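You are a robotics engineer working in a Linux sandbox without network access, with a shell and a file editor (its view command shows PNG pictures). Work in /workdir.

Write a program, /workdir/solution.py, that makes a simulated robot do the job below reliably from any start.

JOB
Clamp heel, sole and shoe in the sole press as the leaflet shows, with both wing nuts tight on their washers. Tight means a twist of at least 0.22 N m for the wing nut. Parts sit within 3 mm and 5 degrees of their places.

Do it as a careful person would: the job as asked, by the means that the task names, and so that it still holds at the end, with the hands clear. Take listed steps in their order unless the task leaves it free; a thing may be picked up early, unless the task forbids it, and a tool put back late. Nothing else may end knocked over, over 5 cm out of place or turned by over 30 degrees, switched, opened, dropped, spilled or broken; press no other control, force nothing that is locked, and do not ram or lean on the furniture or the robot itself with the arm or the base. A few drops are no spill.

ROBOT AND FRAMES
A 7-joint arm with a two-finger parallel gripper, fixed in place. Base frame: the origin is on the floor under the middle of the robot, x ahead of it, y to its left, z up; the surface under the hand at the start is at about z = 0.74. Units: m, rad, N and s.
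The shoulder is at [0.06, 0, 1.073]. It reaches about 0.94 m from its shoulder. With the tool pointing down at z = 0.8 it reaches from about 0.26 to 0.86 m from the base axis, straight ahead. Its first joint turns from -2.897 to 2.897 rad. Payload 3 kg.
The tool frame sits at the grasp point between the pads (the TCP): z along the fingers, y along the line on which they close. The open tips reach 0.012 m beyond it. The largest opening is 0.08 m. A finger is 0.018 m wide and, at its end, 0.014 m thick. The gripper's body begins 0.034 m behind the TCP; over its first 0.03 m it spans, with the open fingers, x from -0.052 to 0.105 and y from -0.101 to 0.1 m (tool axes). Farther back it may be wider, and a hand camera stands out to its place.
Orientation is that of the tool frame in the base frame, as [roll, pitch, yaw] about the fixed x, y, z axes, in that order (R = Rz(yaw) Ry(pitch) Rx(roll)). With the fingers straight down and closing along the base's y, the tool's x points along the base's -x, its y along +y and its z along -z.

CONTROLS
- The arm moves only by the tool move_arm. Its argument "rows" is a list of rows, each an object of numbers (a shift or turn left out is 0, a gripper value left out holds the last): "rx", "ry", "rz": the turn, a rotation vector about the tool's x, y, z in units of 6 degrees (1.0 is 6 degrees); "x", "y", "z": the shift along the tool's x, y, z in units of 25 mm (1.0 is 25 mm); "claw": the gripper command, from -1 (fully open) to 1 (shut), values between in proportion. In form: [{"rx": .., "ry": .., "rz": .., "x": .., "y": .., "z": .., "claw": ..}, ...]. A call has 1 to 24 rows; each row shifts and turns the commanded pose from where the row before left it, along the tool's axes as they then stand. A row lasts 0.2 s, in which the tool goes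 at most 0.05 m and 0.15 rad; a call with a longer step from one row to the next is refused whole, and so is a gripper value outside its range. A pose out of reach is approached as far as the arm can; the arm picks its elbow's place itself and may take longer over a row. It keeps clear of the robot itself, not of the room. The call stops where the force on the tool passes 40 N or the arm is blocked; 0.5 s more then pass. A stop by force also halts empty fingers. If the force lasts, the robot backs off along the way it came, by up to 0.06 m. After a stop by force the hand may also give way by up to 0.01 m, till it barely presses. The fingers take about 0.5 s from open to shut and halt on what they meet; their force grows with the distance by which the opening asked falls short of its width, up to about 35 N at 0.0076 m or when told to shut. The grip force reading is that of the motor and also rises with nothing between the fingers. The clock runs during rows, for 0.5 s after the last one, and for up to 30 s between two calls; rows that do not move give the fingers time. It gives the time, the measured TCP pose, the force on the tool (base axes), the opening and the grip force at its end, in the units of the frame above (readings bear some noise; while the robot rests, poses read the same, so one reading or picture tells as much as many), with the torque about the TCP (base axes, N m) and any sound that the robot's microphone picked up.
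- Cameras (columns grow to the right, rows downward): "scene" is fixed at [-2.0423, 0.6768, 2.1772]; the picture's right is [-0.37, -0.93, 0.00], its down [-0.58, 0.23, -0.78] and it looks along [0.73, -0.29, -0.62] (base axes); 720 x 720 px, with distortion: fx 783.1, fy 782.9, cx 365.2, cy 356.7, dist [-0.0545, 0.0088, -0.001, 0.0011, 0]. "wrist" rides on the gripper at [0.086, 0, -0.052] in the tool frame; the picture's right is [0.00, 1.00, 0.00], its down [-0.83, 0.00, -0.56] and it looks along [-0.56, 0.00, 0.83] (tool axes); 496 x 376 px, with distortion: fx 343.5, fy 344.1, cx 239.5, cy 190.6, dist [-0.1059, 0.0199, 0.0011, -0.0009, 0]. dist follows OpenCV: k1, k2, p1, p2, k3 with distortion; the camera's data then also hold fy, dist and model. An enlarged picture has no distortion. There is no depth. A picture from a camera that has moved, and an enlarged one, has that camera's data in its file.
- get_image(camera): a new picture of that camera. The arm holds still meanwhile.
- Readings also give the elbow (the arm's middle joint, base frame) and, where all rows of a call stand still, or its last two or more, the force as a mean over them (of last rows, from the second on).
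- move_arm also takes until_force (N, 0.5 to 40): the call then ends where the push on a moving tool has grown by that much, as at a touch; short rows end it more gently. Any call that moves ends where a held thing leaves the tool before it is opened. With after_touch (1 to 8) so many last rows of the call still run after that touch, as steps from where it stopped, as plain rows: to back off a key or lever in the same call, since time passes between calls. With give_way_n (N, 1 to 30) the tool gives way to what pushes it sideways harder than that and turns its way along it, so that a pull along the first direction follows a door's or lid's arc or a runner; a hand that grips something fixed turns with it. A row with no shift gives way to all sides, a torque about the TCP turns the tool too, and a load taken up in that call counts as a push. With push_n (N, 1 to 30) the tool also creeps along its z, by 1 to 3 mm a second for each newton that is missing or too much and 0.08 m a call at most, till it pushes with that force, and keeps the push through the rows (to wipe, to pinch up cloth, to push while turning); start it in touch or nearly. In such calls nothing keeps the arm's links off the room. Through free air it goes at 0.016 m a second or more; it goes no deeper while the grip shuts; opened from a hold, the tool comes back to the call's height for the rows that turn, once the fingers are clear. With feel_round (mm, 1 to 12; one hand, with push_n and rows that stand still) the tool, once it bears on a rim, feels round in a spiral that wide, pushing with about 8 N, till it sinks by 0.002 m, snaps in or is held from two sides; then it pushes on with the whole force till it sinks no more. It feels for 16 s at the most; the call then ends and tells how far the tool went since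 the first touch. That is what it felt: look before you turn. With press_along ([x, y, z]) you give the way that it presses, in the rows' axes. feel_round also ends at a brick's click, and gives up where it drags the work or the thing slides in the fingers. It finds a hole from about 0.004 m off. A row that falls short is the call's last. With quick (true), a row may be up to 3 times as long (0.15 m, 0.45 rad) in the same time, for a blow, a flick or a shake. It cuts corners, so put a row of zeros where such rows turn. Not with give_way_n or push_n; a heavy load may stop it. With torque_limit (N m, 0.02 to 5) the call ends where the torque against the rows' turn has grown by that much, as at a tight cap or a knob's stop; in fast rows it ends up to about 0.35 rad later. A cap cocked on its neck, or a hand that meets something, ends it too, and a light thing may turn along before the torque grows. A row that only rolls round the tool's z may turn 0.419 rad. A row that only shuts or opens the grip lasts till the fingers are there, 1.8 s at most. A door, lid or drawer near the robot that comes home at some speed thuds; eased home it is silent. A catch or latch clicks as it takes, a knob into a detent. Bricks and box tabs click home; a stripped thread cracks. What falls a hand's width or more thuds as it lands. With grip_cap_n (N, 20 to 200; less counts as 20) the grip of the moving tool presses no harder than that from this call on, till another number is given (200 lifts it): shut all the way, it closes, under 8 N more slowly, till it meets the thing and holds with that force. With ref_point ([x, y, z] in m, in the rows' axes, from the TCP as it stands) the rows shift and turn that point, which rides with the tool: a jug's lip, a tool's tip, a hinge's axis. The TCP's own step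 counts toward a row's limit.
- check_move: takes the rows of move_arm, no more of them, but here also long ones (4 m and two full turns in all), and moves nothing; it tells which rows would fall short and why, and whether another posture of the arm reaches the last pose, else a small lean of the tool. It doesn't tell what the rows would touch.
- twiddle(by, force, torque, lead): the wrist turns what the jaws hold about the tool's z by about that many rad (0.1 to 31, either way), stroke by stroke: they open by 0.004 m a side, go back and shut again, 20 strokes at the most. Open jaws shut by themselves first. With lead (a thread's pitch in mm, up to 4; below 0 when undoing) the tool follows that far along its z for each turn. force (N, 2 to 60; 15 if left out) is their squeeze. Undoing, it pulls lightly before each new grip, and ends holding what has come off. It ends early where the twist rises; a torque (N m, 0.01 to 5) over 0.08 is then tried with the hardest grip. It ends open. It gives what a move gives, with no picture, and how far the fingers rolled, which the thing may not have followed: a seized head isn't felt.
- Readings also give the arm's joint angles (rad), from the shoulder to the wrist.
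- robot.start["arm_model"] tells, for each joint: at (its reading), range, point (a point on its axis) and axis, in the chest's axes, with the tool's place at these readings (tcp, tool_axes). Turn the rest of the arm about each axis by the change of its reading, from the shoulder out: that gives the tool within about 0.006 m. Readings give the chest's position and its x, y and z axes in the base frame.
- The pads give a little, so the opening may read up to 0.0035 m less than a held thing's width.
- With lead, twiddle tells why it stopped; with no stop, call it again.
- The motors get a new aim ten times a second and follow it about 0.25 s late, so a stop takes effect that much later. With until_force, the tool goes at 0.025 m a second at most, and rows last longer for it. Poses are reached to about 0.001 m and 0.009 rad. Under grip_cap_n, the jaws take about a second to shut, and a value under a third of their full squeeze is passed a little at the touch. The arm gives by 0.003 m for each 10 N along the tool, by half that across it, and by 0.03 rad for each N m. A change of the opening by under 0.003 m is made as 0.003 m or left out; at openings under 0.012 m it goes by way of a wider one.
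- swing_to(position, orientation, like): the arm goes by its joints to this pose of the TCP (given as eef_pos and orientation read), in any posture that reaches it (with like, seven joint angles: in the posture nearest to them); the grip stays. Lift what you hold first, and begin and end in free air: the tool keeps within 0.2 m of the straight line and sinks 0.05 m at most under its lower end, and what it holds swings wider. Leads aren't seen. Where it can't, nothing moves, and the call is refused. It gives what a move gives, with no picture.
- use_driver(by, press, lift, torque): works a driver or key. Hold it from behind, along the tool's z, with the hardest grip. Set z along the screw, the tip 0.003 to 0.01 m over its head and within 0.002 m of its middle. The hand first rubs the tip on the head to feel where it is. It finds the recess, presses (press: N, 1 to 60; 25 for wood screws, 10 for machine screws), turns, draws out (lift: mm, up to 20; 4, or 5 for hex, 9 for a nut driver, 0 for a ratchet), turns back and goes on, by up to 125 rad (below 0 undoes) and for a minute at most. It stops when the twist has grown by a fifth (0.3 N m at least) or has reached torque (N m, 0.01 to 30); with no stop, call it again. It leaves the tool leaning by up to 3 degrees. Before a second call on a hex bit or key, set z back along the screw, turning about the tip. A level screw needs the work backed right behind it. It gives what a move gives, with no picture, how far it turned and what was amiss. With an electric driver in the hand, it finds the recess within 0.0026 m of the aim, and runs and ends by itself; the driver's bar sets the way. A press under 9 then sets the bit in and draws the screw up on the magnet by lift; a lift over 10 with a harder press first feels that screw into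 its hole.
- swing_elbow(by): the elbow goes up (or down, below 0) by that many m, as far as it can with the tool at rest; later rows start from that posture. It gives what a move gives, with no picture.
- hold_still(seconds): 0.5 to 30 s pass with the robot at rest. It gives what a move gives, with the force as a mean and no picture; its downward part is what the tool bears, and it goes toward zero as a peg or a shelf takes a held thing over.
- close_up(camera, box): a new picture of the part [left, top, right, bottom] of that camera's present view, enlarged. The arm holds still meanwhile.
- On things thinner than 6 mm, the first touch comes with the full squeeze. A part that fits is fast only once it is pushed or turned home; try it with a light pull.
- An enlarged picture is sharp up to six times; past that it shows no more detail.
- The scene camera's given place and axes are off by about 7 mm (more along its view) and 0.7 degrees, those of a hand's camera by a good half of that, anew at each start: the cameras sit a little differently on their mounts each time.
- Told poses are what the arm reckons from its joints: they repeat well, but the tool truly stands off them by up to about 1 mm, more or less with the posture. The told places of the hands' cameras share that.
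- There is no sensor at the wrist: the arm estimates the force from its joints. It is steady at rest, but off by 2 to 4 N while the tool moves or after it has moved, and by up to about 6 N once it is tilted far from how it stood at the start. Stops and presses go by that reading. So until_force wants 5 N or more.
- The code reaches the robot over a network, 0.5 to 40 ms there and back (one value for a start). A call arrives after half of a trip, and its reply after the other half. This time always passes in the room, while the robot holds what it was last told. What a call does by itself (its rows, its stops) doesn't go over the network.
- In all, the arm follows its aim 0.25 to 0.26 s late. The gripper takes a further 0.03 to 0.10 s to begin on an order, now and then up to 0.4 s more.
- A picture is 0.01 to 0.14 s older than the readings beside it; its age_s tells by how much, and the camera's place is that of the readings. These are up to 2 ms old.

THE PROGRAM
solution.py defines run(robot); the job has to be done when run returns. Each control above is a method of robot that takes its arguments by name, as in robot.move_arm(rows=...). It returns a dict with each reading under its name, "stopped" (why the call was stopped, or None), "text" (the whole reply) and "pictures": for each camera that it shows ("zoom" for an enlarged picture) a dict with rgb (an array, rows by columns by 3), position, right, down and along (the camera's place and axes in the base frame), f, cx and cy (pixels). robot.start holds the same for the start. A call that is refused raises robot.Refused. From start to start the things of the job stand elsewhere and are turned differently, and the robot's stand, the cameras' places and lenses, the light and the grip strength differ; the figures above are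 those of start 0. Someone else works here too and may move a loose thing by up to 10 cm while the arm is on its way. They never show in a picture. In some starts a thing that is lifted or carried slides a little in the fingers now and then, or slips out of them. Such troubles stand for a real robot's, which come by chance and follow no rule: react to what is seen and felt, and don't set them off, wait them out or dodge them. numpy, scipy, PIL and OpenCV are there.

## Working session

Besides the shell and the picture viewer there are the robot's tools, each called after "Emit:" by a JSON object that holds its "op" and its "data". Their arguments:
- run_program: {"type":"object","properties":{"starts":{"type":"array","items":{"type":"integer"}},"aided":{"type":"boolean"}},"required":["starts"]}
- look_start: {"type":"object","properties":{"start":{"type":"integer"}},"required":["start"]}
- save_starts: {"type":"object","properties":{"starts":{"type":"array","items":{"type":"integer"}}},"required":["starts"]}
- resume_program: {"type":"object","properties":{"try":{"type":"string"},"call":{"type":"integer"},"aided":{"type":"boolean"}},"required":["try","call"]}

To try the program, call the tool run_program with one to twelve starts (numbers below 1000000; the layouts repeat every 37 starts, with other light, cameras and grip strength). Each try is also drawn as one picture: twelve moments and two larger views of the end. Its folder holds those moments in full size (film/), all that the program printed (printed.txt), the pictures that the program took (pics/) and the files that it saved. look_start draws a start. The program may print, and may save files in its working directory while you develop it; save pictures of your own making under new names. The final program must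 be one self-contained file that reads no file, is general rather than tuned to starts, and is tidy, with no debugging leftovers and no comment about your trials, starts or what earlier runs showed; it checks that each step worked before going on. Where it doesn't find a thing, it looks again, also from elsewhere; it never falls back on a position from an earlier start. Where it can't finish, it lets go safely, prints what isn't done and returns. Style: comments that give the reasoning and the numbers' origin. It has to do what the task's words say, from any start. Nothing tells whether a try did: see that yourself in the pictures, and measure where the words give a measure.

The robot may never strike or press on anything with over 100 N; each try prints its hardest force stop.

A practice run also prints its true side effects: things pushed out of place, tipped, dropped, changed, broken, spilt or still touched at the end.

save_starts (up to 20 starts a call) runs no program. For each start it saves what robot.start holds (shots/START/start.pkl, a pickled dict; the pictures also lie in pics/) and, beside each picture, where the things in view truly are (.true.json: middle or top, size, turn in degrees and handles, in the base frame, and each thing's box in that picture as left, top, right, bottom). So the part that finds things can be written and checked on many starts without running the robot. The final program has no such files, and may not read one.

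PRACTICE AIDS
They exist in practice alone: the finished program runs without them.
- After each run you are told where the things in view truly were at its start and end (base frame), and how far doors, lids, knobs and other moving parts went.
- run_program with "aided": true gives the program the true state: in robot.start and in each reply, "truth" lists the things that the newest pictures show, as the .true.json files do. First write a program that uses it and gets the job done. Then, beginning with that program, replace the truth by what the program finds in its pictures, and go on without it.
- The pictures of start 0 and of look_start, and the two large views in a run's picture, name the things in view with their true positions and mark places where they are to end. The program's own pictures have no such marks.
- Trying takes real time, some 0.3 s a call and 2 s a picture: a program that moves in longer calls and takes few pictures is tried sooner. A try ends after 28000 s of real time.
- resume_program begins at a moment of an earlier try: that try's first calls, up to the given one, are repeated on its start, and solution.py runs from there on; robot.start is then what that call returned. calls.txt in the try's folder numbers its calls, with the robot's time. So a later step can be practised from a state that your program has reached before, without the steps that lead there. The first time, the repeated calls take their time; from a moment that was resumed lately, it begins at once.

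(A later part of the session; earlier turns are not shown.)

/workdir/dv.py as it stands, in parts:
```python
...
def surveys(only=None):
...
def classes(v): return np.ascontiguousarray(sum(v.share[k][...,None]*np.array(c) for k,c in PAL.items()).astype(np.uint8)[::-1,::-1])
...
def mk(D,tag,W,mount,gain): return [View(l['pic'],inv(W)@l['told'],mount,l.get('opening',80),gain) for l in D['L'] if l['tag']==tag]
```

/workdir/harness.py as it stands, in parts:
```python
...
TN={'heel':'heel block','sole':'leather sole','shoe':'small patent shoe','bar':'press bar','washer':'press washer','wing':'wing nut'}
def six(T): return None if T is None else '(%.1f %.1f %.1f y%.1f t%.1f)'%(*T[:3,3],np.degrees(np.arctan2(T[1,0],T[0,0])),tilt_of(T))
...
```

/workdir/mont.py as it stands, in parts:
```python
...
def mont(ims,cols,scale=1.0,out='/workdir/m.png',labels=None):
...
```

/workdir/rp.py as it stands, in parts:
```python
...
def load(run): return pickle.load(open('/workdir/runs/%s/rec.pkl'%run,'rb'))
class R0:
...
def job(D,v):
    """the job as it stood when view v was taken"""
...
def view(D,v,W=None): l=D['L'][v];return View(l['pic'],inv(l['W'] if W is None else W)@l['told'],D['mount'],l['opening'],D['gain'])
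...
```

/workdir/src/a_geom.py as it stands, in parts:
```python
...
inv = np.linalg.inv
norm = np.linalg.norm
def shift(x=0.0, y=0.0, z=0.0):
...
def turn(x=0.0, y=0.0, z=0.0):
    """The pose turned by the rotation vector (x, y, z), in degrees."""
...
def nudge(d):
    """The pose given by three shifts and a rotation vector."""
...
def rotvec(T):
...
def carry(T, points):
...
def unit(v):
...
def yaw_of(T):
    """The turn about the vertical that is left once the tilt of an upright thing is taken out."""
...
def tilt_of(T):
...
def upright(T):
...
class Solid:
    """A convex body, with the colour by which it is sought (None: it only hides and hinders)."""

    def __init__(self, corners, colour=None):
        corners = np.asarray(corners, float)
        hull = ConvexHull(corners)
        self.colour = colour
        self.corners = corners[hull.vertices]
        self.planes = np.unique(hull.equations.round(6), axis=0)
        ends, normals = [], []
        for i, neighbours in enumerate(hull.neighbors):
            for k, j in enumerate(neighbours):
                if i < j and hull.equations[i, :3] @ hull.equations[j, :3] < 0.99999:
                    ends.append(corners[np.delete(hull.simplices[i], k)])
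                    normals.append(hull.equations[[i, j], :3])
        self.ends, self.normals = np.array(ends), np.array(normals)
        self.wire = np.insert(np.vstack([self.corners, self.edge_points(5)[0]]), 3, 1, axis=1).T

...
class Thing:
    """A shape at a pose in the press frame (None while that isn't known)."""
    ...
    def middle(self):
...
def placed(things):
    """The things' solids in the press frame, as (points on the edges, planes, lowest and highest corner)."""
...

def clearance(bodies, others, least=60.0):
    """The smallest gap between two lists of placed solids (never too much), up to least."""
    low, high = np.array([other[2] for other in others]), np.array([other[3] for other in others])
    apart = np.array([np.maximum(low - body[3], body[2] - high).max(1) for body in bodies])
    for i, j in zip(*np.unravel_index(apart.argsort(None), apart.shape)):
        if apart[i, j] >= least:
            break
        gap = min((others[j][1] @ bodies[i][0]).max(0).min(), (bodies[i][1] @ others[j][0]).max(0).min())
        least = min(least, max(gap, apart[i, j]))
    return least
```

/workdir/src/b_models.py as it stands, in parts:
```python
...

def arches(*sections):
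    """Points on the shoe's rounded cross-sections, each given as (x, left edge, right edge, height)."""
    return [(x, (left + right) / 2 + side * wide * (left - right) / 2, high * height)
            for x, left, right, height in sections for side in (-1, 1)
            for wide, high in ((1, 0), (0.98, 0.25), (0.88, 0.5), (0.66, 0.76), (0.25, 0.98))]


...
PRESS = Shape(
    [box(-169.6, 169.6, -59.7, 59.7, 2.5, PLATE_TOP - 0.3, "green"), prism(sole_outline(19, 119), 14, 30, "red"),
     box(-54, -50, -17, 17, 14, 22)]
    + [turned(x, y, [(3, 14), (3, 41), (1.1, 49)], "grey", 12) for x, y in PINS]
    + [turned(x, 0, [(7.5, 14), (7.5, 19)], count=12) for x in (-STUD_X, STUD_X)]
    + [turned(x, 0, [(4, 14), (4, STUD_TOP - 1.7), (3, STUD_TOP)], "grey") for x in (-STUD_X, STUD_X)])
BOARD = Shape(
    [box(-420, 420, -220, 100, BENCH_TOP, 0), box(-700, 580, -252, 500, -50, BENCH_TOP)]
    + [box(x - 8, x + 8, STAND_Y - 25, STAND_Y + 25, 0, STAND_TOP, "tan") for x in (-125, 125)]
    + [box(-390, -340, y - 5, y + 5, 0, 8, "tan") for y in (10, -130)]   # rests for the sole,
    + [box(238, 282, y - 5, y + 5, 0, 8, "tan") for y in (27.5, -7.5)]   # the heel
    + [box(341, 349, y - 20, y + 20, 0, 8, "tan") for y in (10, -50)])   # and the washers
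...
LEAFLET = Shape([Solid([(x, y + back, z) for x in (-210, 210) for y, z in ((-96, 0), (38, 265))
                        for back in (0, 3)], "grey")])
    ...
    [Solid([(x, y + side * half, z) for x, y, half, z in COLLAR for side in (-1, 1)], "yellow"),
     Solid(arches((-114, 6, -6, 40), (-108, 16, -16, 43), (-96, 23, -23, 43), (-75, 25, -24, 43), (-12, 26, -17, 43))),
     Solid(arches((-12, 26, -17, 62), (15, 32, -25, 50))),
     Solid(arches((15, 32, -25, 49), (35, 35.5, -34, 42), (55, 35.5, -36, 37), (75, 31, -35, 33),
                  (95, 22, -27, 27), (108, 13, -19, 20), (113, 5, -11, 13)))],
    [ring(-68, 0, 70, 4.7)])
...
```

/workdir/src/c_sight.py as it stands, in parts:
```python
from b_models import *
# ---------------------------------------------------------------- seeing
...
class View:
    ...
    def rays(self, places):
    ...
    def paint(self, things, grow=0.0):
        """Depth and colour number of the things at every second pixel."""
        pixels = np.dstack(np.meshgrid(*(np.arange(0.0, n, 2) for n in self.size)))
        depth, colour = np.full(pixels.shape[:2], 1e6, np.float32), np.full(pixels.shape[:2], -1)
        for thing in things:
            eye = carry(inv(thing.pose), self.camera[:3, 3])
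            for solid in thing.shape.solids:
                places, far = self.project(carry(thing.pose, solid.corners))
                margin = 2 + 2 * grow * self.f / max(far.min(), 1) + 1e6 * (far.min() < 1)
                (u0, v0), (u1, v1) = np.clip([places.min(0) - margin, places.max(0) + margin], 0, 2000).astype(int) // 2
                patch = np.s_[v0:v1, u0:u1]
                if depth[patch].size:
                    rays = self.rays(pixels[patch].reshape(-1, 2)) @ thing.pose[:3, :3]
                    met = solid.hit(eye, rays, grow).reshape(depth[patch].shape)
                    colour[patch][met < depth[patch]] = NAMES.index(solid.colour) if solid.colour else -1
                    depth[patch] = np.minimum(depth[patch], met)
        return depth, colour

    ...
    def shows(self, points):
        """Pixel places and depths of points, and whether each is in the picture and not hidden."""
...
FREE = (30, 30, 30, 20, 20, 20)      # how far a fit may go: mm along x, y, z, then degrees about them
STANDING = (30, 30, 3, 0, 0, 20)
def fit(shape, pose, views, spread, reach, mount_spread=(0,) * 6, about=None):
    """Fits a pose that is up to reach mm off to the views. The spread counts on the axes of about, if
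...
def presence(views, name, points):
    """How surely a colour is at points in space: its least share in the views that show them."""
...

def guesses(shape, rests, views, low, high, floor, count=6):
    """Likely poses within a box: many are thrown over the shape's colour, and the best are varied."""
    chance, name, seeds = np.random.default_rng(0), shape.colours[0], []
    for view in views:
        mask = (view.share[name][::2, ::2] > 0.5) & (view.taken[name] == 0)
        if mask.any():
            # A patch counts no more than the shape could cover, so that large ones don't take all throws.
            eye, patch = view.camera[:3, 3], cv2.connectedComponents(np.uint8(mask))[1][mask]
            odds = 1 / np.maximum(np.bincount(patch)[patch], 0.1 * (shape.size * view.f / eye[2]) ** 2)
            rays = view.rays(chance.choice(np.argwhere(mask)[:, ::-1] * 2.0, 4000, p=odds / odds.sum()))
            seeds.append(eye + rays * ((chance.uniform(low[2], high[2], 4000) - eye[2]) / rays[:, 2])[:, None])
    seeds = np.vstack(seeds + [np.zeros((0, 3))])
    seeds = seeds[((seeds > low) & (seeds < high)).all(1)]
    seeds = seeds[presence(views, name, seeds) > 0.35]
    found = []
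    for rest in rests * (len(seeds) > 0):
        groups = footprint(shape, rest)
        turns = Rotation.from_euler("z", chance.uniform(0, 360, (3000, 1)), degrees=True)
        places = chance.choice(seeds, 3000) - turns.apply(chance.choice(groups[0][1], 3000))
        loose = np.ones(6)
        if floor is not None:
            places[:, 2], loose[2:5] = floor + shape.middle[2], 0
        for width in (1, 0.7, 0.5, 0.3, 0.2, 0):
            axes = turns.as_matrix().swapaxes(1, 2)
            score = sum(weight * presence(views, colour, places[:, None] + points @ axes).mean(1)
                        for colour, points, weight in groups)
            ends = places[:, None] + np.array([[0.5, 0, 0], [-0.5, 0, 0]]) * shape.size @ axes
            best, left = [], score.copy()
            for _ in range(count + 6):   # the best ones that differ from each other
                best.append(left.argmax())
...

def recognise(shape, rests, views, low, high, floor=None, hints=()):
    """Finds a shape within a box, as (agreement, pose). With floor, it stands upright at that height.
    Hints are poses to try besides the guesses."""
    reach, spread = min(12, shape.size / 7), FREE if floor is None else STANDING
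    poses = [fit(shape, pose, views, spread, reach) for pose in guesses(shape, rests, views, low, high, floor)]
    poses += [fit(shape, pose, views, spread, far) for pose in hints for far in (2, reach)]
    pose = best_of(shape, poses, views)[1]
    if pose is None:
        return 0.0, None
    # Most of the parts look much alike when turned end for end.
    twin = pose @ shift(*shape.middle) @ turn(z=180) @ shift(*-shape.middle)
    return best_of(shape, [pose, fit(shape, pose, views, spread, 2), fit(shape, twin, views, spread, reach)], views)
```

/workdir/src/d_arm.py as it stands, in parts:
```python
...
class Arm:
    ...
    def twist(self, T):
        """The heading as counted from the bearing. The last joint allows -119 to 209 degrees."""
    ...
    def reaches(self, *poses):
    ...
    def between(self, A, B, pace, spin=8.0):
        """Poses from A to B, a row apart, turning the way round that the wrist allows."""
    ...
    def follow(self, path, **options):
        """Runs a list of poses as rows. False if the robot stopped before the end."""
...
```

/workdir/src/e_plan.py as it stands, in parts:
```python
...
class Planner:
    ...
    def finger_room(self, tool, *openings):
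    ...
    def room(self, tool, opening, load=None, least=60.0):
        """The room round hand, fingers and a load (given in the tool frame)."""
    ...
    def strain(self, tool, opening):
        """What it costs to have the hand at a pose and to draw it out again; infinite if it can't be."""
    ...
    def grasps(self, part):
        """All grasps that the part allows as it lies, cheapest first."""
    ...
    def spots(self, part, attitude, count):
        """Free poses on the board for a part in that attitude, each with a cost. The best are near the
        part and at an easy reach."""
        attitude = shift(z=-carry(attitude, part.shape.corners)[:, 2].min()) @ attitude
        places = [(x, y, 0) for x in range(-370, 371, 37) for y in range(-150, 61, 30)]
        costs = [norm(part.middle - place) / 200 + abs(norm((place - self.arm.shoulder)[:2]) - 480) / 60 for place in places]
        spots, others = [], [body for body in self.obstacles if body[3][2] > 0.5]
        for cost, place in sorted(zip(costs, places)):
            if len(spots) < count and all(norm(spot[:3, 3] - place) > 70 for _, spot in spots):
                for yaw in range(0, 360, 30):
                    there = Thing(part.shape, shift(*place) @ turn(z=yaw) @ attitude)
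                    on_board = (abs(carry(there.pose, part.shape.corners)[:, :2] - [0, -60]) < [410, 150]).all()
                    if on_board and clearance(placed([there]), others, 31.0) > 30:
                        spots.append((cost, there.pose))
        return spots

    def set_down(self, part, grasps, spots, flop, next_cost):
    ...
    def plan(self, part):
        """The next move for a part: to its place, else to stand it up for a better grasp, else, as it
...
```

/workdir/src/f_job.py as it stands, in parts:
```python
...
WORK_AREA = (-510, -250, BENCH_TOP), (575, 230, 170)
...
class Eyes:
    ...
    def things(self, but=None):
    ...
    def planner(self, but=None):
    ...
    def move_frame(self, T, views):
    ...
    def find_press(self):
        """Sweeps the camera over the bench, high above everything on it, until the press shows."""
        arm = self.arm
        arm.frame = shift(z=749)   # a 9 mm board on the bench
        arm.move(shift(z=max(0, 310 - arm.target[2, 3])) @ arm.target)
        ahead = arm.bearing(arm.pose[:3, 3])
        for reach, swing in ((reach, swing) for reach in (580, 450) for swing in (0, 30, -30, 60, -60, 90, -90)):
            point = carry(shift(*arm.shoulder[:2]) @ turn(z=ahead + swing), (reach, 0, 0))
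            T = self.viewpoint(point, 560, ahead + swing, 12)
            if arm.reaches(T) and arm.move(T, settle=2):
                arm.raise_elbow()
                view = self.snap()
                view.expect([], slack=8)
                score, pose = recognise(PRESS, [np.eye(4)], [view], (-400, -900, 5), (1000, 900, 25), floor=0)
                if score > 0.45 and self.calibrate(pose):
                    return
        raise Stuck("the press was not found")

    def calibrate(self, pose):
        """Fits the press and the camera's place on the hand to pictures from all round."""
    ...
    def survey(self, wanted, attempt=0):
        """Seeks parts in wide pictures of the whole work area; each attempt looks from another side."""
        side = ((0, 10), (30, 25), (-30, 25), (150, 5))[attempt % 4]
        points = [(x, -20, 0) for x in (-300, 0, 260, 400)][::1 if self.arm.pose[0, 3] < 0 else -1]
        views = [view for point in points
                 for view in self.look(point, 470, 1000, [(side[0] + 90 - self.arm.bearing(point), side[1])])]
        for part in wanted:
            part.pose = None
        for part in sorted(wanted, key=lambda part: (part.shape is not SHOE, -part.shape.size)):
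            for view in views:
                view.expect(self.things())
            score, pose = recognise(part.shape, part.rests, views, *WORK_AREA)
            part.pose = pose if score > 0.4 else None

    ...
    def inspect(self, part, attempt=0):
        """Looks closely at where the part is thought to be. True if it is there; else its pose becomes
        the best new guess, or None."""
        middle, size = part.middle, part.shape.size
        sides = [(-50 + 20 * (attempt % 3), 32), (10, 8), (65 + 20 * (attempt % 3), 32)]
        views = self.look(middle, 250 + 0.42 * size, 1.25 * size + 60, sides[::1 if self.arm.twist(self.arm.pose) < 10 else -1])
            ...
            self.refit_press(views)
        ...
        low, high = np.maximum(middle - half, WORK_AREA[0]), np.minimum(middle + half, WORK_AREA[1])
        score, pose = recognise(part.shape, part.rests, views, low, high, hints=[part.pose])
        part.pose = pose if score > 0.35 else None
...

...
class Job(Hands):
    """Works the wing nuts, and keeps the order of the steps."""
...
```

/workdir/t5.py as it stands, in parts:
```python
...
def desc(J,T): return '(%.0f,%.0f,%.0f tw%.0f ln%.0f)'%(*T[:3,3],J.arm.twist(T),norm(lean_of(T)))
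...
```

View /workdir/m.png

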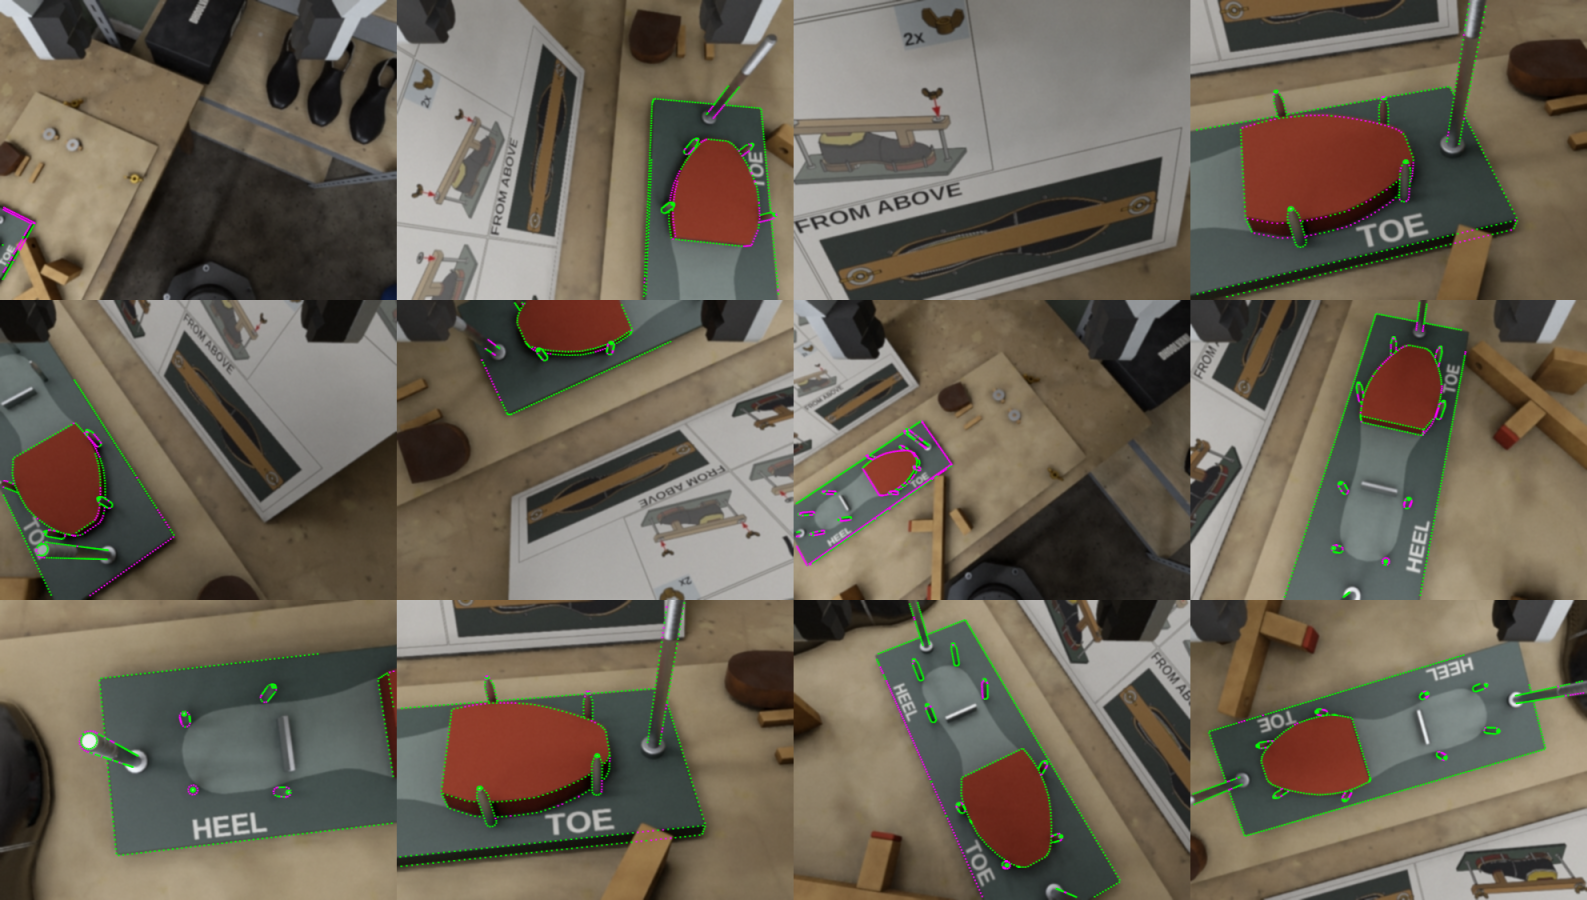

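```bash
cd /workdir && cat >> rp.py <<'E'
def why(J,p,gi=0,pitches=(0,)):
    P=J.planner(but=p);A=J.arm;g=p.grips[gi]
    for side in (0,180):
      for pitch in pitches:
        for nm,pose in (('here',p.pose),('goal',p.goal)):
          T=pose@g.frame@turn(z=side)@turn(y=pitch)@DOWN@shift(z=-g.ahead);hv=T@shift(z=-55)
          if T[2,2]>-0.6: continue
          print(nm,side,pitch,'tw%d'%A.twist(T),[int(A.reaches(X)) for X in (T,hv,shift(z=90)@hv)],'f%.1f hand%.1f self%.1f out%s strain%.1f'%(P.finger_room(T,g.width+10,g.width),clearance(placed([Thing(HAND,T)]),P.obstacles),clearance(placed([Thing(HAND,T)]),placed([Thing(p.shape,pose)])),[round(P.room(X,g.width+10)) for X in (T@shift(z=-18),hv,shift(z=90)@hv)],P.strain(T,g.width+10)))
E
cat > d1.py <<'E'
from rp import *
for r,v in (('017_start2',35),('017_start17',36)):
  D=load(r);J=job(D,v);print([six(p.pose) for p in J.parts]);why(J,J.parts[2])
D=load('017_start2');J=job(D,27);why(J,J.parts[1])
D=load('017_start4');J=job(D,21);print(J.arm.shoulder,[six(p.pose) for p in J.parts]);why(J,J.parts[3],3,(0,180))
E
export OMP_NUM_THREADS=1 OPENBLAS_NUM_THREADS=1; python d1.py
```

```text
['(-86.8 0.9 15.5 y-0.2 t0.0)', '(-0.1 0.8 30.9 y0.4 t0.0)', '(-250.5 -60.0 0.2 y90.1 t0.0)', '(-0.2 -169.3 54.9 y-0.1 t0.7)', '(345.2 -49.7 8.0 y-178.4 t5.1)', '(-268.9 -27.0 202.3 y-142.5 t40.0)', '(252.5 -92.1 -1.1 y-176.3 t1.1)', '(285.2 82.5 -0.5 y45.2 t1.4)']
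here 0 0 tw-27 [1, 1, 1] f6.0 hand7.7 self2.0 out[9, 8, 14] strain2.6
goal 0 0 tw-91 [1, 1, 1] f6.0 hand-0.9 self2.0 out[7, 36, 60] straininf
here 180 0 tw152 [1, 1, 1] f6.0 hand7.7 self2.0 out[9, 11, 16] straininf
goal 180 0 tw88 [1, 1, 1] f6.0 hand55.9 self2.0 out[30, 58, 60] strain1.7
['(-87.8 0.1 15.4 y-0.4 t0.0)', '(-0.7 0.4 31.2 y-0.3 t0.0)', '(-231.6 -121.0 0.5 y-85.9 t0.0)', '(-0.3 -169.6 54.6 y-0.1 t0.1)', '(-277.0 -129.1 322.3 y114.9 t61.9)', '(345.3 -49.5 6.3 y83.4 t4.3)', '(233.2 -88.7 -1.0 y92.8 t0.5)', '(412.5 -195.0 -3.5 y-39.6 t2.8)']
here 0 0 tw161 [1, 1, 1] f6.0 hand4.4 self2.0 out[-4, -2, -10] straininf
goal 0 0 tw-91 [1, 1, 1] f6.0 hand-0.9 self2.0 out[7, 36, 60] straininf
here 180 0 tw-18 [1, 1, 1] f6.0 hand4.4 self2.0 out[-4, -2, -10] straininf
goal 180 0 tw88 [1, 1, 1] f6.0 hand55.3 self2.0 out[30, 58, 60] strain1.7
here 0 0 tw-36 [1, 1, 1] f4.1 hand3.9 self35.5 out[13, -2, 16] straininf
goal 0 0 tw-89 [1, 1, 1] f6.0 hand19.0 self35.5 out[19, 19, 60] strain2.7
here 180 0 tw143 [1, 1, 1] f4.1 hand3.9 self35.5 out[13, -2, 16] straininf
goal 180 0 tw90 [1, 1, 1] f6.0 hand31.0 self35.5 out[25, 34, 60] strain1.7
[ -68.26 -549.27  326.5 ] ['(255.3 62.0 3.3 y-13.1 t7.7)', '(-365.5 -59.3 6.9 y90.0 t0.8)', '(-253.5 -60.4 -1.1 y90.0 t3.5)', '(34.6 -201.3 16.1 y55.2 t90.0)', '(-50.1 -217.3 134.1 y-90.4 t9.4)', '(-21.5 -176.1 252.1 y109.2 t32.1)', '(335.2 -208.8 -0.3 y-75.1 t3.7)', '(431.0 0.7 -8.9 y130.2 t7.8)']
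here 0 180 tw163 [1, 1, 1] f6.0 hand4.4 self19.5 out[6, 8, -11] straininf
here 180 180 tw-16 [1, 1, 1] f6.0 hand4.4 self19.5 out[6, 8, -11] straininf
```

```bash
cd /workdir && cp -r src old/src_v1 && python - <<'E'
import re
def sub(f,a,b,n=1):
    s=open(f).read();assert s.count(a)>=1,(f,a);open(f,'w').write(s.replace(a,b) if n==0 else s.replace(a,b,n))
f='src/a_geom.py'
sub(f,'''    """A convex body, with the colour by which it is sought (None: it only hides and hinders)."""

    def __init__(self, corners, colour=None):''','''    """A convex body, with the colour by which it is sought. Without one it only hides and hinders,
    though it may still account for pixels of the colour that it looks."""

    def __init__(self, corners, colour=None, looks=None):''')
sub(f,"        self.colour = colour\n","        self.colour, self.looks = colour, looks or colour\n")
f='src/b_models.py'
sub(f,'''def arches(*sections):
    """Points on the shoe's rounded cross-sections, each given as (x, left edge, right edge, height)."""
    return [(x, (left + right) / 2 + side * wide * (left - right) / 2, high * height)
            for x, left, right, height in sections for side in (-1, 1)
            for wide, high in ((1, 0), (0.98, 0.25), (0.88, 0.5), (0.66, 0.76), (0.25, 0.98))]
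''','''def upper(*sections):
    """A piece of the shoe through rounded cross-sections, each given as (x, left edge, right edge, height)."""
    arch = (1, 0), (0.98, 0.25), (0.88, 0.5), (0.66, 0.76), (0.25, 0.98)
    return Solid([(x, (left + right) / 2 + side * wide * (left - right) / 2, high * height)
                  for x, left, right, height in sections for side in (-1, 1) for wide, high in arch], looks="grey")
''')
sub(f,'''     Solid(arches((-114, 6, -6, 40), (-108, 16, -16, 43), (-96, 23, -23, 43), (-75, 25, -24, 43), (-12, 26, -17, 43))),
     Solid(arches((-12, 26, -17, 62), (15, 32, -25, 50))),
     Solid(arches((15, 32, -25, 49), (35, 35.5, -34, 42), (55, 35.5, -36, 37), (75, 31, -35, 33),
                  (95, 22, -27, 27), (108, 13, -19, 20), (113, 5, -11, 13)))],''','''     upper((-114, 6, -6, 40), (-108, 16, -16, 43), (-96, 23, -23, 43), (-75, 25, -24, 43), (-12, 26, -17, 43)),
     upper((-12, 26, -17, 62), (15, 32, -25, 50)),
     upper((15, 32, -25, 49), (35, 35.5, -34, 42), (55, 35.5, -36, 37), (75, 31, -35, 33),
           (95, 22, -27, 27), (108, 13, -19, 20), (113, 5, -11, 13))],''')
f='src/c_sight.py'
sub(f,"NAMES.index(solid.colour) if solid.colour else -1","NAMES.index(solid.looks) if solid.looks else -1")
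sub(f,'''def guesses(shape, rests, views, low, high, floor, count=6):''','''def guesses(shape, rests, views, low, high, ground, count=6):''')
sub(f,'''            rays = view.rays(chance.choice(np.argwhere(mask)[:, ::-1] * 2.0, 4000, p=odds / odds.sum()))
            seeds.append(eye + rays * ((chance.uniform(low[2], high[2], 4000) - eye[2]) / rays[:, 2])[:, None])
    seeds = np.vstack(seeds + [np.zeros((0, 3))])
    seeds = seeds[((seeds > low) & (seeds < high)).all(1)]
    seeds = seeds[presence(views, name, seeds) > 0.35]
''','''            rays = view.rays(chance.choice(np.argwhere(mask)[:, ::-1] * 2.0, 8000, p=odds / odds.sum()))
            seeds.append(eye + rays * ((chance.uniform(low[2], high[2], 8000) - eye[2]) / rays[:, 2])[:, None])
    seeds = np.vstack(seeds + [np.zeros((0, 3))])
    seeds = seeds[((seeds > low) & (seeds < high)).all(1)]
    seeds = seeds[presence(views, name, seeds) > 0.35]
    if ground:
        afloat = np.min([(planes[:, :3] @ seeds.T + planes[:, 3:]).max(0) for _, planes, _, _ in ground], axis=0)
        seeds = seeds[afloat < 0.6 * shape.size]
''')
sub(f,'''        if floor is not None:
            places[:, 2], loose[2:5] = floor + shape.middle[2], 0''','''        if not ground:
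            places[:, 2], loose[2:5] = shape.middle[2], 0''')
sub(f,'''def recognise(shape, rests, views, low, high, floor=None, hints=()):
    """Finds a shape within a box, as (agreement, pose). With floor, it stands upright at that height.
    Hints are poses to try besides the guesses."""
    reach, spread = min(12, shape.size / 7), FREE if floor is None else STANDING
    poses = [fit(shape, pose, views, spread, reach) for pose in guesses(shape, rests, views, low, high, floor)]
    poses += [fit(shape, pose, views, spread, far) for pose in hints for far in (2, reach)]
''','''def recognise(shape, rests, views, low, high, known=(), hints=()):
    """Finds a shape within a box, as (agreement, pose). It lies on or against the known things; with
    none, it stands upright at height zero. Hints are poses to try besides the guesses."""
    reach, spread, ground = min(12, shape.size / 7), FREE if known else STANDING, placed(known)
    poses = [fit(shape, pose, views, spread, reach) for pose in guesses(shape, rests, views, low, high, ground)]
    poses += [fit(shape, pose, views, spread, far) for pose in hints for far in (2, reach)]
    poses = [pose for pose in poses if not known or abs(clearance(placed([Thing(shape, pose)]), ground)) < 15]
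''')
f='src/f_job.py'
sub(f,'''(-400, -900, 5), (1000, 900, 25), floor=0)
                if score > 0.45 and self.calibrate(pose):''','''(-400, -900, 5), (1000, 900, 25))
                if score > 0.45 and view.shows(carry(pose, PRESS.points))[2].mean() > 0.7 and self.calibrate(pose):''')
sub(f,"recognise(part.shape, part.rests, views, *WORK_AREA)","recognise(part.shape, part.rests, views, *WORK_AREA, self.things())")
sub(f,"low, high, hints=[part.pose])","low, high, self.things(but=part), [part.pose])")
E
cat > ed.py <<'E'
def sub(f,a,b,n=1):
    f='/workdir/src/'+{'a':'a_geom','b':'b_models','c':'c_sight','d':'d_arm','e':'e_plan','f':'f_job','h':'../harness'}[f]+'.py'
    s=open(f).read();assert s.count(a)>=1,(f,a);assert n==0 or s.count(a)==1,('many',a);open(f,'w').write(s.replace(a,b))
E
cat > d3.py <<'E'
from rp import *
from dv import surveys,mk
cal=pickle.load(open('cals2.pkl','rb'))
def test(J,views,T,s):
    it=iter([views]+[[]]*9);J.look=lambda *a:next(it);t=time.time();S=[]
    o=f_job.recognise
    def r(*a,**k): x=o(*a,**k);S.append(round(x[0],2));return x
    f_job.recognise=r;Job.survey(J,J.parts);f_job.recognise=o
    print(s,[None if p.pose is None else int(min(norm((c-p.middle)[:2 if p.shape.size>100 else 3]) for n,c in T if n==TN[p.name.split()[0]])) for p in J.parts],np.array(S).tolist(),'%.0fs'%(time.time()-t))
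for r in sys.argv[1:]:
  if r.isdigit():
    D=next(surveys([int(r)]));W,m,g=cal[D['s']];R=R0();R.start=D['start'];J=Job(R);J.arm.frame=W;J.fixtures=[Thing(PRESS,np.eye(4)),Thing(BOARD,np.eye(4)),Thing(LEAFLET,pickle.load(open('/tmp/scene%s.pkl'%r,'rb'))[0])]
    test(J,mk(D,'top',W,m,g),[(t['name'],carry(inv(W),np.multiply(t['centre'],1000))) for t in D['things']],r)
  else:
    D=load(r);I=[i for i,l in enumerate(D['L']) if l['tag']=='survey'][:4];J=job(D,I[0])
    test(J,[view(D,i) for i in I],[(t['name'],carry(inv(J.arm.frame),np.multiply(t['centre'],1000))) for i in I for t in D['L'][i]['truth']],r)
E
export OMP_NUM_THREADS=1 OPENBLAS_NUM_THREADS=1; (python d3.py 017_start{2,4,17,28} 1 3 4 7 9 > /tmp/a &  python d3.py 10 11 12 13 16 17 24 25 26 30 >/tmp/b; wait); cat /tmp/a /tmp/b
```

```text
017_start2 [0, 0, 1, 1, 1, 1, 1, 0] [0.88, 0.85, 0.88, 0.78, 0.74, 0.75, 0.86, 0.88] 8s
017_start4 [3, 0, 2, 0, 2, 2, 2, 4] [0.82, 0.86, 0.87, 0.77, 0.71, 0.66, 0.85, 0.87] 8s
017_start17 [1, 0, 2, 1, 3, 2, 2, 3] [0.8, 0.83, 0.88, 0.84, 0.72, 0.72, 0.83, 0.86] 8s
017_start28 [1, 0, 1, 1, 0, 0, 0, 1] [0.78, 0.88, 0.84, 0.76, 0.67, 0.69, 0.86, 0.83] 11s
1 [1, 1, 0, 0, 3, 4, 2, 1] [0.81, 0.89, 0.88, 0.81, 0.73, 0.65, 0.85, 0.9] 7s
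3 [1, 0, 2, 0, 222, None, 6, 0] [0.72, 0.94, 0.81, 0.79, 0.73, 0.75, 0.49, 0.33] 8s
4 [1, 0, 1, 1, 1, 22, 0, 2] [0.79, 0.86, 0.86, 0.75, 0.73, 0.63, 0.83, 0.5] 7s
7 [0, 0, 0, 1, 14, 4, 0, 0] [0.86, 0.88, 0.9, 0.79, 0.8, 0.69, 0.82, 0.73] 9s
9 [2, 1, 1, 1, 3, 2, 1, 1] [0.79, 0.9, 0.89, 0.8, 0.72, 0.66, 0.79, 0.8] 8s
10 [1, 0, 1, 0, 4, 6, 4, 0] [0.8, 0.88, 0.92, 0.84, 0.6, 0.68, 0.85, 0.67] 7s
11 [1, 0, 1, 0, 1, 11, 7, 1] [0.8, 0.85, 0.86, 0.83, 0.66, 0.64, 0.82, 0.45] 7s
12 [0, 0, 0, 0, 1, 13, 6, 0] [0.89, 0.95, 0.86, 0.8, 0.55, 0.71, 0.9, 0.81] 6s
13 [1, 0, 1, 1, 0, 8, 6, 1] [0.83, 0.9, 0.88, 0.75, 0.63, 0.7, 0.86, 0.69] 6s
16 [0, 1, 0, 0, 2, 0, 2, 5] [0.8, 0.9, 0.86, 0.76, 0.72, 0.7, 0.78, 0.77] 7s
17 [1, 1, 2, 1, 1, 11, 1, 3] [0.85, 0.88, 0.88, 0.84, 0.73, 0.67, 0.87, 0.79] 7s
24 [0, 0, 1, 0, 0, 16, 4, 0] [0.85, 0.9, 0.9, 0.85, 0.71, 0.73, 0.8, 0.67] 7s
25 [1, 2, 1, 1, 2, None, 1, 1] [0.88, 0.91, 0.89, 0.82, 0.76, 0.72, 0.8, 0.0] 9s
26 [1, 0, 1, 1, 3, 1, 1, 7] [0.72, 0.85, 0.86, 0.75, 0.66, 0.49, 0.85, 0.81] 9s
30 [1, 0, 0, 1, 0, 10, 1, 3] [0.81, 0.89, 0.92, 0.84, 0.72, 0.73, 0.86, 0.56] 7s
```

```bash
cd /workdir && cat > d2.py <<'E'
from rp import *
from dv import surveys,mk
cal=pickle.load(open('cals2.pkl','rb'));ims=[]
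for s in (3,25):
    D=next(surveys([s]));W,m,g=cal[s];V=mk(D,'top',W,m,g);print(g,len(V))
    for v in (V[0],V[-1]): ims+=[np.ascontiguousarray(v.rgb[::-1,::-1,::-1]),classes(v)]
mont(ims,4,0.8)
E
export OMP_NUM_THREADS=1 OPENBLAS_NUM_THREADS=1; python d2.py
```

```text
[0.65 0.66 0.62] 3
[0.92 0.99 1.09] 3
```

View /workdir/m.png

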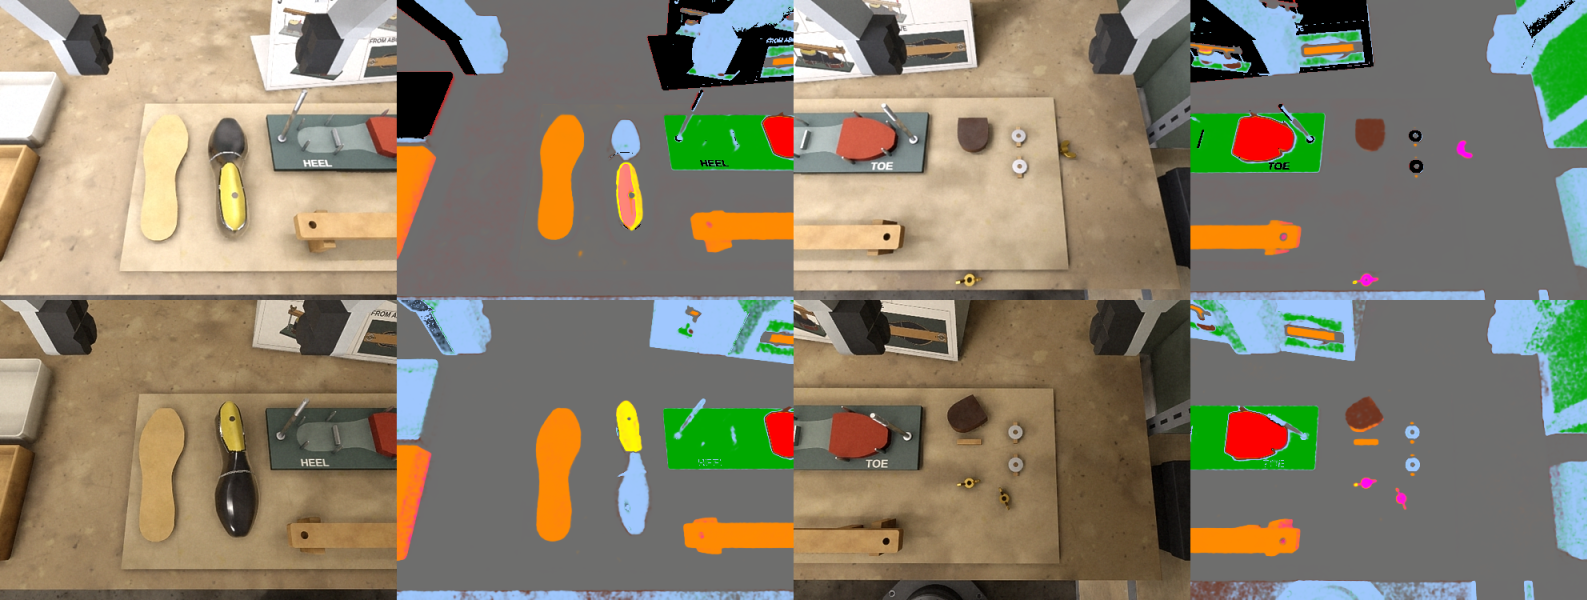

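```bash
cd /workdir && python - <<'E'
from ed import sub
sub('c',"< 22)] = 220 ","< 22)] = 250 * gain[0] ")
sub('c','''    poses = [fit(shape, pose, views, spread, reach) for pose in guesses(shape, rests, views, low, high, ground)]
    poses += [fit(shape, pose, views, spread, far) for pose in hints for far in (2, reach)]
    poses = [pose for pose in poses if not known or abs(clearance(placed([Thing(shape, pose)]), ground)) < 15]
''','''    poses = []
    for guess, far in [(pose, reach) for pose in guesses(shape, rests, views, low, high, ground)] \\
            + [(pose, far) for pose in hints for far in (2, reach)]:
        for freedom in (spread, np.multiply(spread, (1, 1, 0, 1, 1, 1))):   # one view alone tells heights badly
            pose = fit(shape, guess, views, freedom, far)
            if not known or abs(clearance(placed([Thing(shape, pose)]), ground)) < 8:
                poses.append(pose)
                break
''')
# calibration height
sub('f','''        self.move_frame(upright(pose), [])
''','''        self.move_frame(shift(*pose[:2, 3]) @ turn(z=yaw_of(pose)), [])
''')
sub('f','''        for reach in (16, 2):
            pose = fit(PRESS, pose, views, (20, 20, 10, 0, 0, 5), reach, mount_spread=(6, 6, 6, 1, 1, 1))''','''        # The pictures hardly tell the bench's height from the camera's place along the tool, so the
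        # height stays near the one given.
        for reach, rise in ((16, 0), (2, 0.4)):
            pose = fit(PRESS, pose, views, (20, 20, rise, 0, 0, 5), reach, mount_spread=(6, 6, 6, 1, 1, 1))''')
# arm
sub('d','''        path = [self.target]
        for T in poses:
            path += self.between(path[-1], T, pace)
        done = self.follow(path[1:] + path[-1:] * settle, **options)
        # Rows are relative, so the idea of the aim is drawn toward the readings to keep it from drifting.
        error = inv(self.aim) @ self.told
        near = norm(error[:3, 3]) < 4
        self.aim = self.aim @ nudge(np.r_[error[:3, 3], rotvec(error)] * (0.25 if near else 1))
        return done and near
''','''        for _ in range(2):
            path = [self.target]
            for T in poses:
                path += self.between(path[-1], T, pace)
            done = self.follow(path[1:] + path[-1:] * settle, **options)
            # Rows are relative, so the idea of the aim is drawn toward the readings to keep it from drifting.
            error = inv(self.aim) @ self.told
            near = norm(error[:3, 3]) < 4 and norm(rotvec(error)) < 1.5
            self.aim = self.aim @ nudge(np.r_[error[:3, 3], rotvec(error)] * (0.25 if near else 1))
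            if near or norm(error[:3, 3]) > 15:
                break
            poses = poses[-1:]
        return done and near
''')
sub('d','''        done = self.follow([self.target @ turn(z=a) for a in np.linspace(0, angle, count + 1)[1:]], **options)
        self.aim = self.told.copy()
        return done
''','''        return self.follow([self.target @ turn(z=a) for a in np.linspace(0, angle, count + 1)[1:]], **options)
''')
E
export OMP_NUM_THREADS=1 OPENBLAS_NUM_THREADS=1; (python d3.py 017_start{2,4} 3 4  > /tmp/a &  python d3.py 12 24 25 26 >/tmp/b; wait); cat /tmp/a /tmp/b; python -c "
import pickle
c=pickle.load(open('cals2.pkl','rb'));print({k:round(v[0][2,3],1) for k,v in c.items()})"
```

```text
017_start2 [0, 0, 1, 1, 1, 1, 1, 0] [0.88, 0.85, 0.88, 0.78, 0.74, 0.75, 0.86, 0.88] 10s
017_start4 [3, 0, 2, 0, 2, 2, 2, 4] [0.82, 0.86, 0.87, 0.77, 0.71, 0.66, 0.85, 0.87] 8s
3 [1, 0, 2, 0, 0, None, 6, 0] [0.72, 0.94, 0.81, 0.79, 0.73, 0.75, 0.83, 0.0] 7s
4 [1, 0, 1, 1, 1, None, 0, 2] [0.79, 0.86, 0.86, 0.75, 0.73, 0.63, 0.83, 0.0] 8s
12 [0, 0, 0, 0, 1, 5, 6, 0] [0.89, 0.95, 0.86, 0.8, 0.55, 0.71, 0.9, 0.66] 7s
24 [0, 0, 1, 0, 0, None, 4, 0] [0.85, 0.9, 0.9, 0.85, 0.71, 0.73, 0.8, 0.25] 7s
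25 [1, 2, 1, 1, 2, None, 1, 1] [0.88, 0.91, 0.89, 0.82, 0.76, 0.72, 0.8, 0.0] 7s
26 [1, 0, 1, 1, 3, 1, 1, 2] [0.72, 0.85, 0.86, 0.75, 0.66, 0.57, 0.85, 0.81] 7s
{1: np.float64(749.0), 3: np.float64(748.2), 4: np.float64(747.8), 7: np.float64(749.2), 9: np.float64(751.2), 10: np.float64(749.2), 11: np.float64(748.5), 12: np.float64(749.0), 13: np.float64(749.2), 16: np.float64(749.1), 17: np.float64(748.1), 24: np.float64(748.7), 25: np.float64(748.5), 26: np.float64(748.9), 30: np.float64(749.0)}
```

```bash
cd /workdir && python - <<'E'
from ed import sub
sub('c','''        for freedom in (spread, np.multiply(spread, (1, 1, 0, 1, 1, 1))):   # one view alone tells heights badly
            pose = fit(shape, guess, views, freedom, far)
            if not known or abs(clearance(placed([Thing(shape, pose)]), ground)) < 8:
                poses.append(pose)
                break
''','''        found = Thing(shape, fit(shape, guess, views, spread, far))
        for _ in range(3):   # one view alone tells heights badly: what floats goes down its line of sight
            gap = clearance(placed([found]), ground) if known else 0
            eyes = [view.camera[:3, 3] for view in views if view.shows(found.middle)[2]]
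            if abs(gap) < 6:
                poses.append(found.pose)
            if abs(gap) < 6 or not eyes:
                break
            sunk = shift(*gap * unit(found.middle - np.mean(eyes, 0))) @ found.pose
            found.pose = fit(shape, sunk, views, np.multiply(spread, (1, 1, 0, 1, 1, 1)), 2)
''')
E
export OMP_NUM_THREADS=1 OPENBLAS_NUM_THREADS=1; (python d3.py 017_start{2,4} 3 4 7 11 > /tmp/a &  python d3.py 12 24 25 26 30 17 >/tmp/b; wait); cat /tmp/a /tmp/b
```

```text
017_start2 [0, 0, 1, 1, 1, 1, 1, 0] [0.88, 0.85, 0.88, 0.78, 0.74, 0.75, 0.86, 0.88] 9s
017_start4 [3, 0, 2, 0, 2, 2, 2, 4] [0.82, 0.86, 0.87, 0.77, 0.71, 0.66, 0.85, 0.87] 9s
3 [1, 0, 2, 0, 0, 1, 2, 0] [0.72, 0.94, 0.81, 0.79, 0.71, 0.75, 0.83, 0.76] 9s
4 [1, 0, 1, 1, 1, 10, 0, 2] [0.79, 0.86, 0.86, 0.75, 0.73, 0.63, 0.83, 0.67] 8s
7 [0, 0, 0, 1, 0, 0, 0, 0] [0.86, 0.88, 0.9, 0.79, 0.8, 0.69, 0.82, 0.84] 8s
11 [1, 0, 2, 0, 1, 0, 8, 0] [0.8, 0.85, 0.86, 0.83, 0.66, 0.64, 0.82, 0.83] 7s
12 [0, 0, 0, 0, 1, 0, 2, 0] [0.89, 0.95, 0.86, 0.8, 0.49, 0.71, 0.9, 0.84] 8s
24 [0, 0, 1, 0, 0, 0, 4, 0] [0.85, 0.9, 0.9, 0.85, 0.71, 0.73, 0.8, 0.79] 7s
25 [1, 2, 1, 1, 3, 1, 1, 1] [0.88, 0.91, 0.89, 0.82, 0.76, 0.72, 0.81, 0.83] 8s
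26 [1, 0, 1, 1, 3, 1, 1, 7] [0.72, 0.85, 0.86, 0.75, 0.66, 0.49, 0.85, 0.81] 9s
30 [1, 0, 0, 1, 0, 10, 1, 3] [0.81, 0.89, 0.92, 0.84, 0.72, 0.73, 0.86, 0.56] 8s
17 [1, 1, 2, 3, 1, 2, 1, 2] [0.85, 0.91, 0.88, 0.84, 0.73, 0.66, 0.87, 0.84] 7s
```

```bash
cd /workdir && python - <<'E'
from ed import sub
sub('c','''            if abs(gap) < 6:
                poses.append(found.pose)
            if abs(gap) < 6 or not eyes:
                break''','''            rests_there = -12 < gap < 6   # the shapes have no holes, so a stud seems to be inside them
            poses += [found.pose] * bool(rests_there)
            if rests_there or not eyes:
                break''')
sub('e','''        places = [(x, y, 0) for x in range(-370, 371, 37) for y in range(-150, 61, 30)]
        costs = [norm(part.middle - place) / 200 + abs(norm((place - self.arm.shoulder)[:2]) - 480) / 60 for place in places]
        spots, others = [], [body for body in self.obstacles if body[3][2] > 0.5]
        for cost, place in sorted(zip(costs, places)):
            if len(spots) < count and all(norm(spot[:3, 3] - place) > 70 for _, spot in spots):
                for yaw in range(0, 360, 30):
                    there = Thing(part.shape, shift(*place) @ turn(z=yaw) @ attitude)
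                    on_board = (abs(carry(there.pose, part.shape.corners)[:, :2] - [0, -60]) < [410, 150]).all()
                    if on_board and clearance(placed([there]), others, 31.0) > 30:
                        spots.append((cost, there.pose))
        return spots
''','''        places = np.mgrid[-390:391:20, -190:71:20, 0:1].reshape(3, -1).T
        others = [body for body in self.obstacles if body[3][2] > 0.5]
        space = np.clip(distance_to(others, places + [0, 0, 4]), 1, 80)
        costs = norm(places - part.middle, axis=1) / 200 + 200 / space \\
            + abs(norm((places - self.arm.shoulder)[:, :2], axis=1) - 480) / 100
        spots = []
        for cost, place in sorted(zip(costs[space > 15], places[space > 15].tolist())):
            if len(spots) < count and all(norm(spot[:3, 3] - place) > 60 for _, spot in spots):
                for yaw in range(0, 360, 30):
                    there = Thing(part.shape, shift(*place) @ turn(z=yaw) @ attitude)
                    on_board = (abs(carry(there.pose, part.shape.corners)[:, :2] - [0, -60]) < [418, 158]).all()
                    if on_board and clearance(placed([there]), others, 13.0) > 12:
                        spots.append((cost, there.pose))
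        return spots
''')
sub('a','''def clearance(''','''def distance_to(bodies, points):
    """How far each point is from the nearest of the placed solids (never too much)."""
    return np.min([(planes[:, :3] @ points.T + planes[:, 3:]).max(0) for _, planes, _, _ in bodies], axis=0)


def clearance(''')
sub('c','''        afloat = np.min([(planes[:, :3] @ seeds.T + planes[:, 3:]).max(0) for _, planes, _, _ in ground], axis=0)
        seeds = seeds[afloat < 0.6 * shape.size]
''','''        seeds = seeds[distance_to(ground, seeds) < 0.6 * shape.size]
''')
E
cat > d4.py <<'E'
from rp import *
from t5 import desc
def simulate(J,verbose=False):
    for p,up in [(J.parts[3],1)]+[(p,0) for p in J.parts]:
        for k in range(3):
            if up and tilt_of(p.pose)<30: break
            t=time.time();pl=J.planner(p);G=pl.grasps(p);plan=pl.plan(p);d=plan.rest is None
            if not plan.grasp: print('  NOPLAN',p.name,len(G),six(p.pose));break
            g,T=plan[1:3];a=p.pose@g.pose;b=T@g.pose
            if not d or g.cost>12 or verbose: print('  ',p.name[:6],'t%.0f'%tilt_of(p.pose),'direct' if d else 'detour t%.0f'%tilt_of(T),len(G),'w%.0f c%.0f'%(g.width,plan.cost),desc(J,a),desc(J,b),'%.0fs'%(time.time()-t))
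            p.pose=T if d else plan.rest
            if d: break
        if not up: p.pose=p.goal
if __name__=='__main__':
  for r in sys.argv[1:]:
    D=load(r);I=[i for i,l in enumerate(D['L']) if l['tag']=='survey'][:4];J=job(D,I[0]);it=iter([[view(D,i) for i in I]]+[[]]*9);J.look=lambda *a:next(it);J.survey(J.parts)
    for p in J.parts:
        if tilt_of(p.pose)<6:
            p.pose=upright(p.pose);p.pose[2,3]=min((-9,0,8,56),key=lambda z:abs(z-p.pose[2,3]))
    print(r);simulate(J)
E
export OMP_NUM_THREADS=1 OPENBLAS_NUM_THREADS=1; (python d4.py 017_start{28,4,17,2} > /tmp/a &  python t5.py 24 25 >/tmp/b; wait); cat /tmp/a /tmp/b
```

```text
017_start28
   heel t0 detour t0 26 w64 c22 (260,10,23 tw116 ln0) (310,-170,15 tw38 ln0) 2s
   sole t0 direct 13 w53 c16 (-370,-75,18 tw152 ln0) (-15,4,40 tw95 ln0) 0s
017_start4
   bar t90 detour t32 86 w18 c24 (45,-203,17 tw-17 ln10) (7,-180,88 tw-68 ln58) 4s
   sole t0 direct 13 w53 c15 (-370,-74,18 tw148 ln0) (-15,4,40 tw95 ln0) 0s
   wing n t7 detour t0 115 w3 c21 (422,14,18 tw82 ln7) (269,-190,24 tw-46 ln4) 4s
017_start17
   heel t9 detour t0 40 w58 c21 (226,30,21 tw80 ln6) (314,-169,15 tw-52 ln10) 2s
017_start2
   heel t0 detour t0 40 w64 c20 (260,10,23 tw116 ln0) (290,-170,15 tw39 ln0) 1s
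   sole t0 direct 13 w53 c16 (-370,-74,16 tw144 ln10) (-14,4,38 tw90 ln10) 0s
START 24
   bar t90 detour t32 126 c25 o36  (-0,-100,17 tw98 ln10) (7,-180,88 tw-77 ln58) top192  3.4/3.6s
   heel t10 detour t0 14 c21 o76  (224,18,23 tw138 ln5) (234,-89,15 tw-66 ln10) top135  1.2/1.4s
START 25
   heel t10 direct 37 c8 o76  (257,43,22 tw136 ln10) (-82,1,29 tw75 ln0) top178  0.8/0.9s
   shoe t0 direct 2 c15 o64  (-236,-26,38 tw-24 ln20) (-32,3,74 tw79 ln20) top134  0.1/0.2s
```

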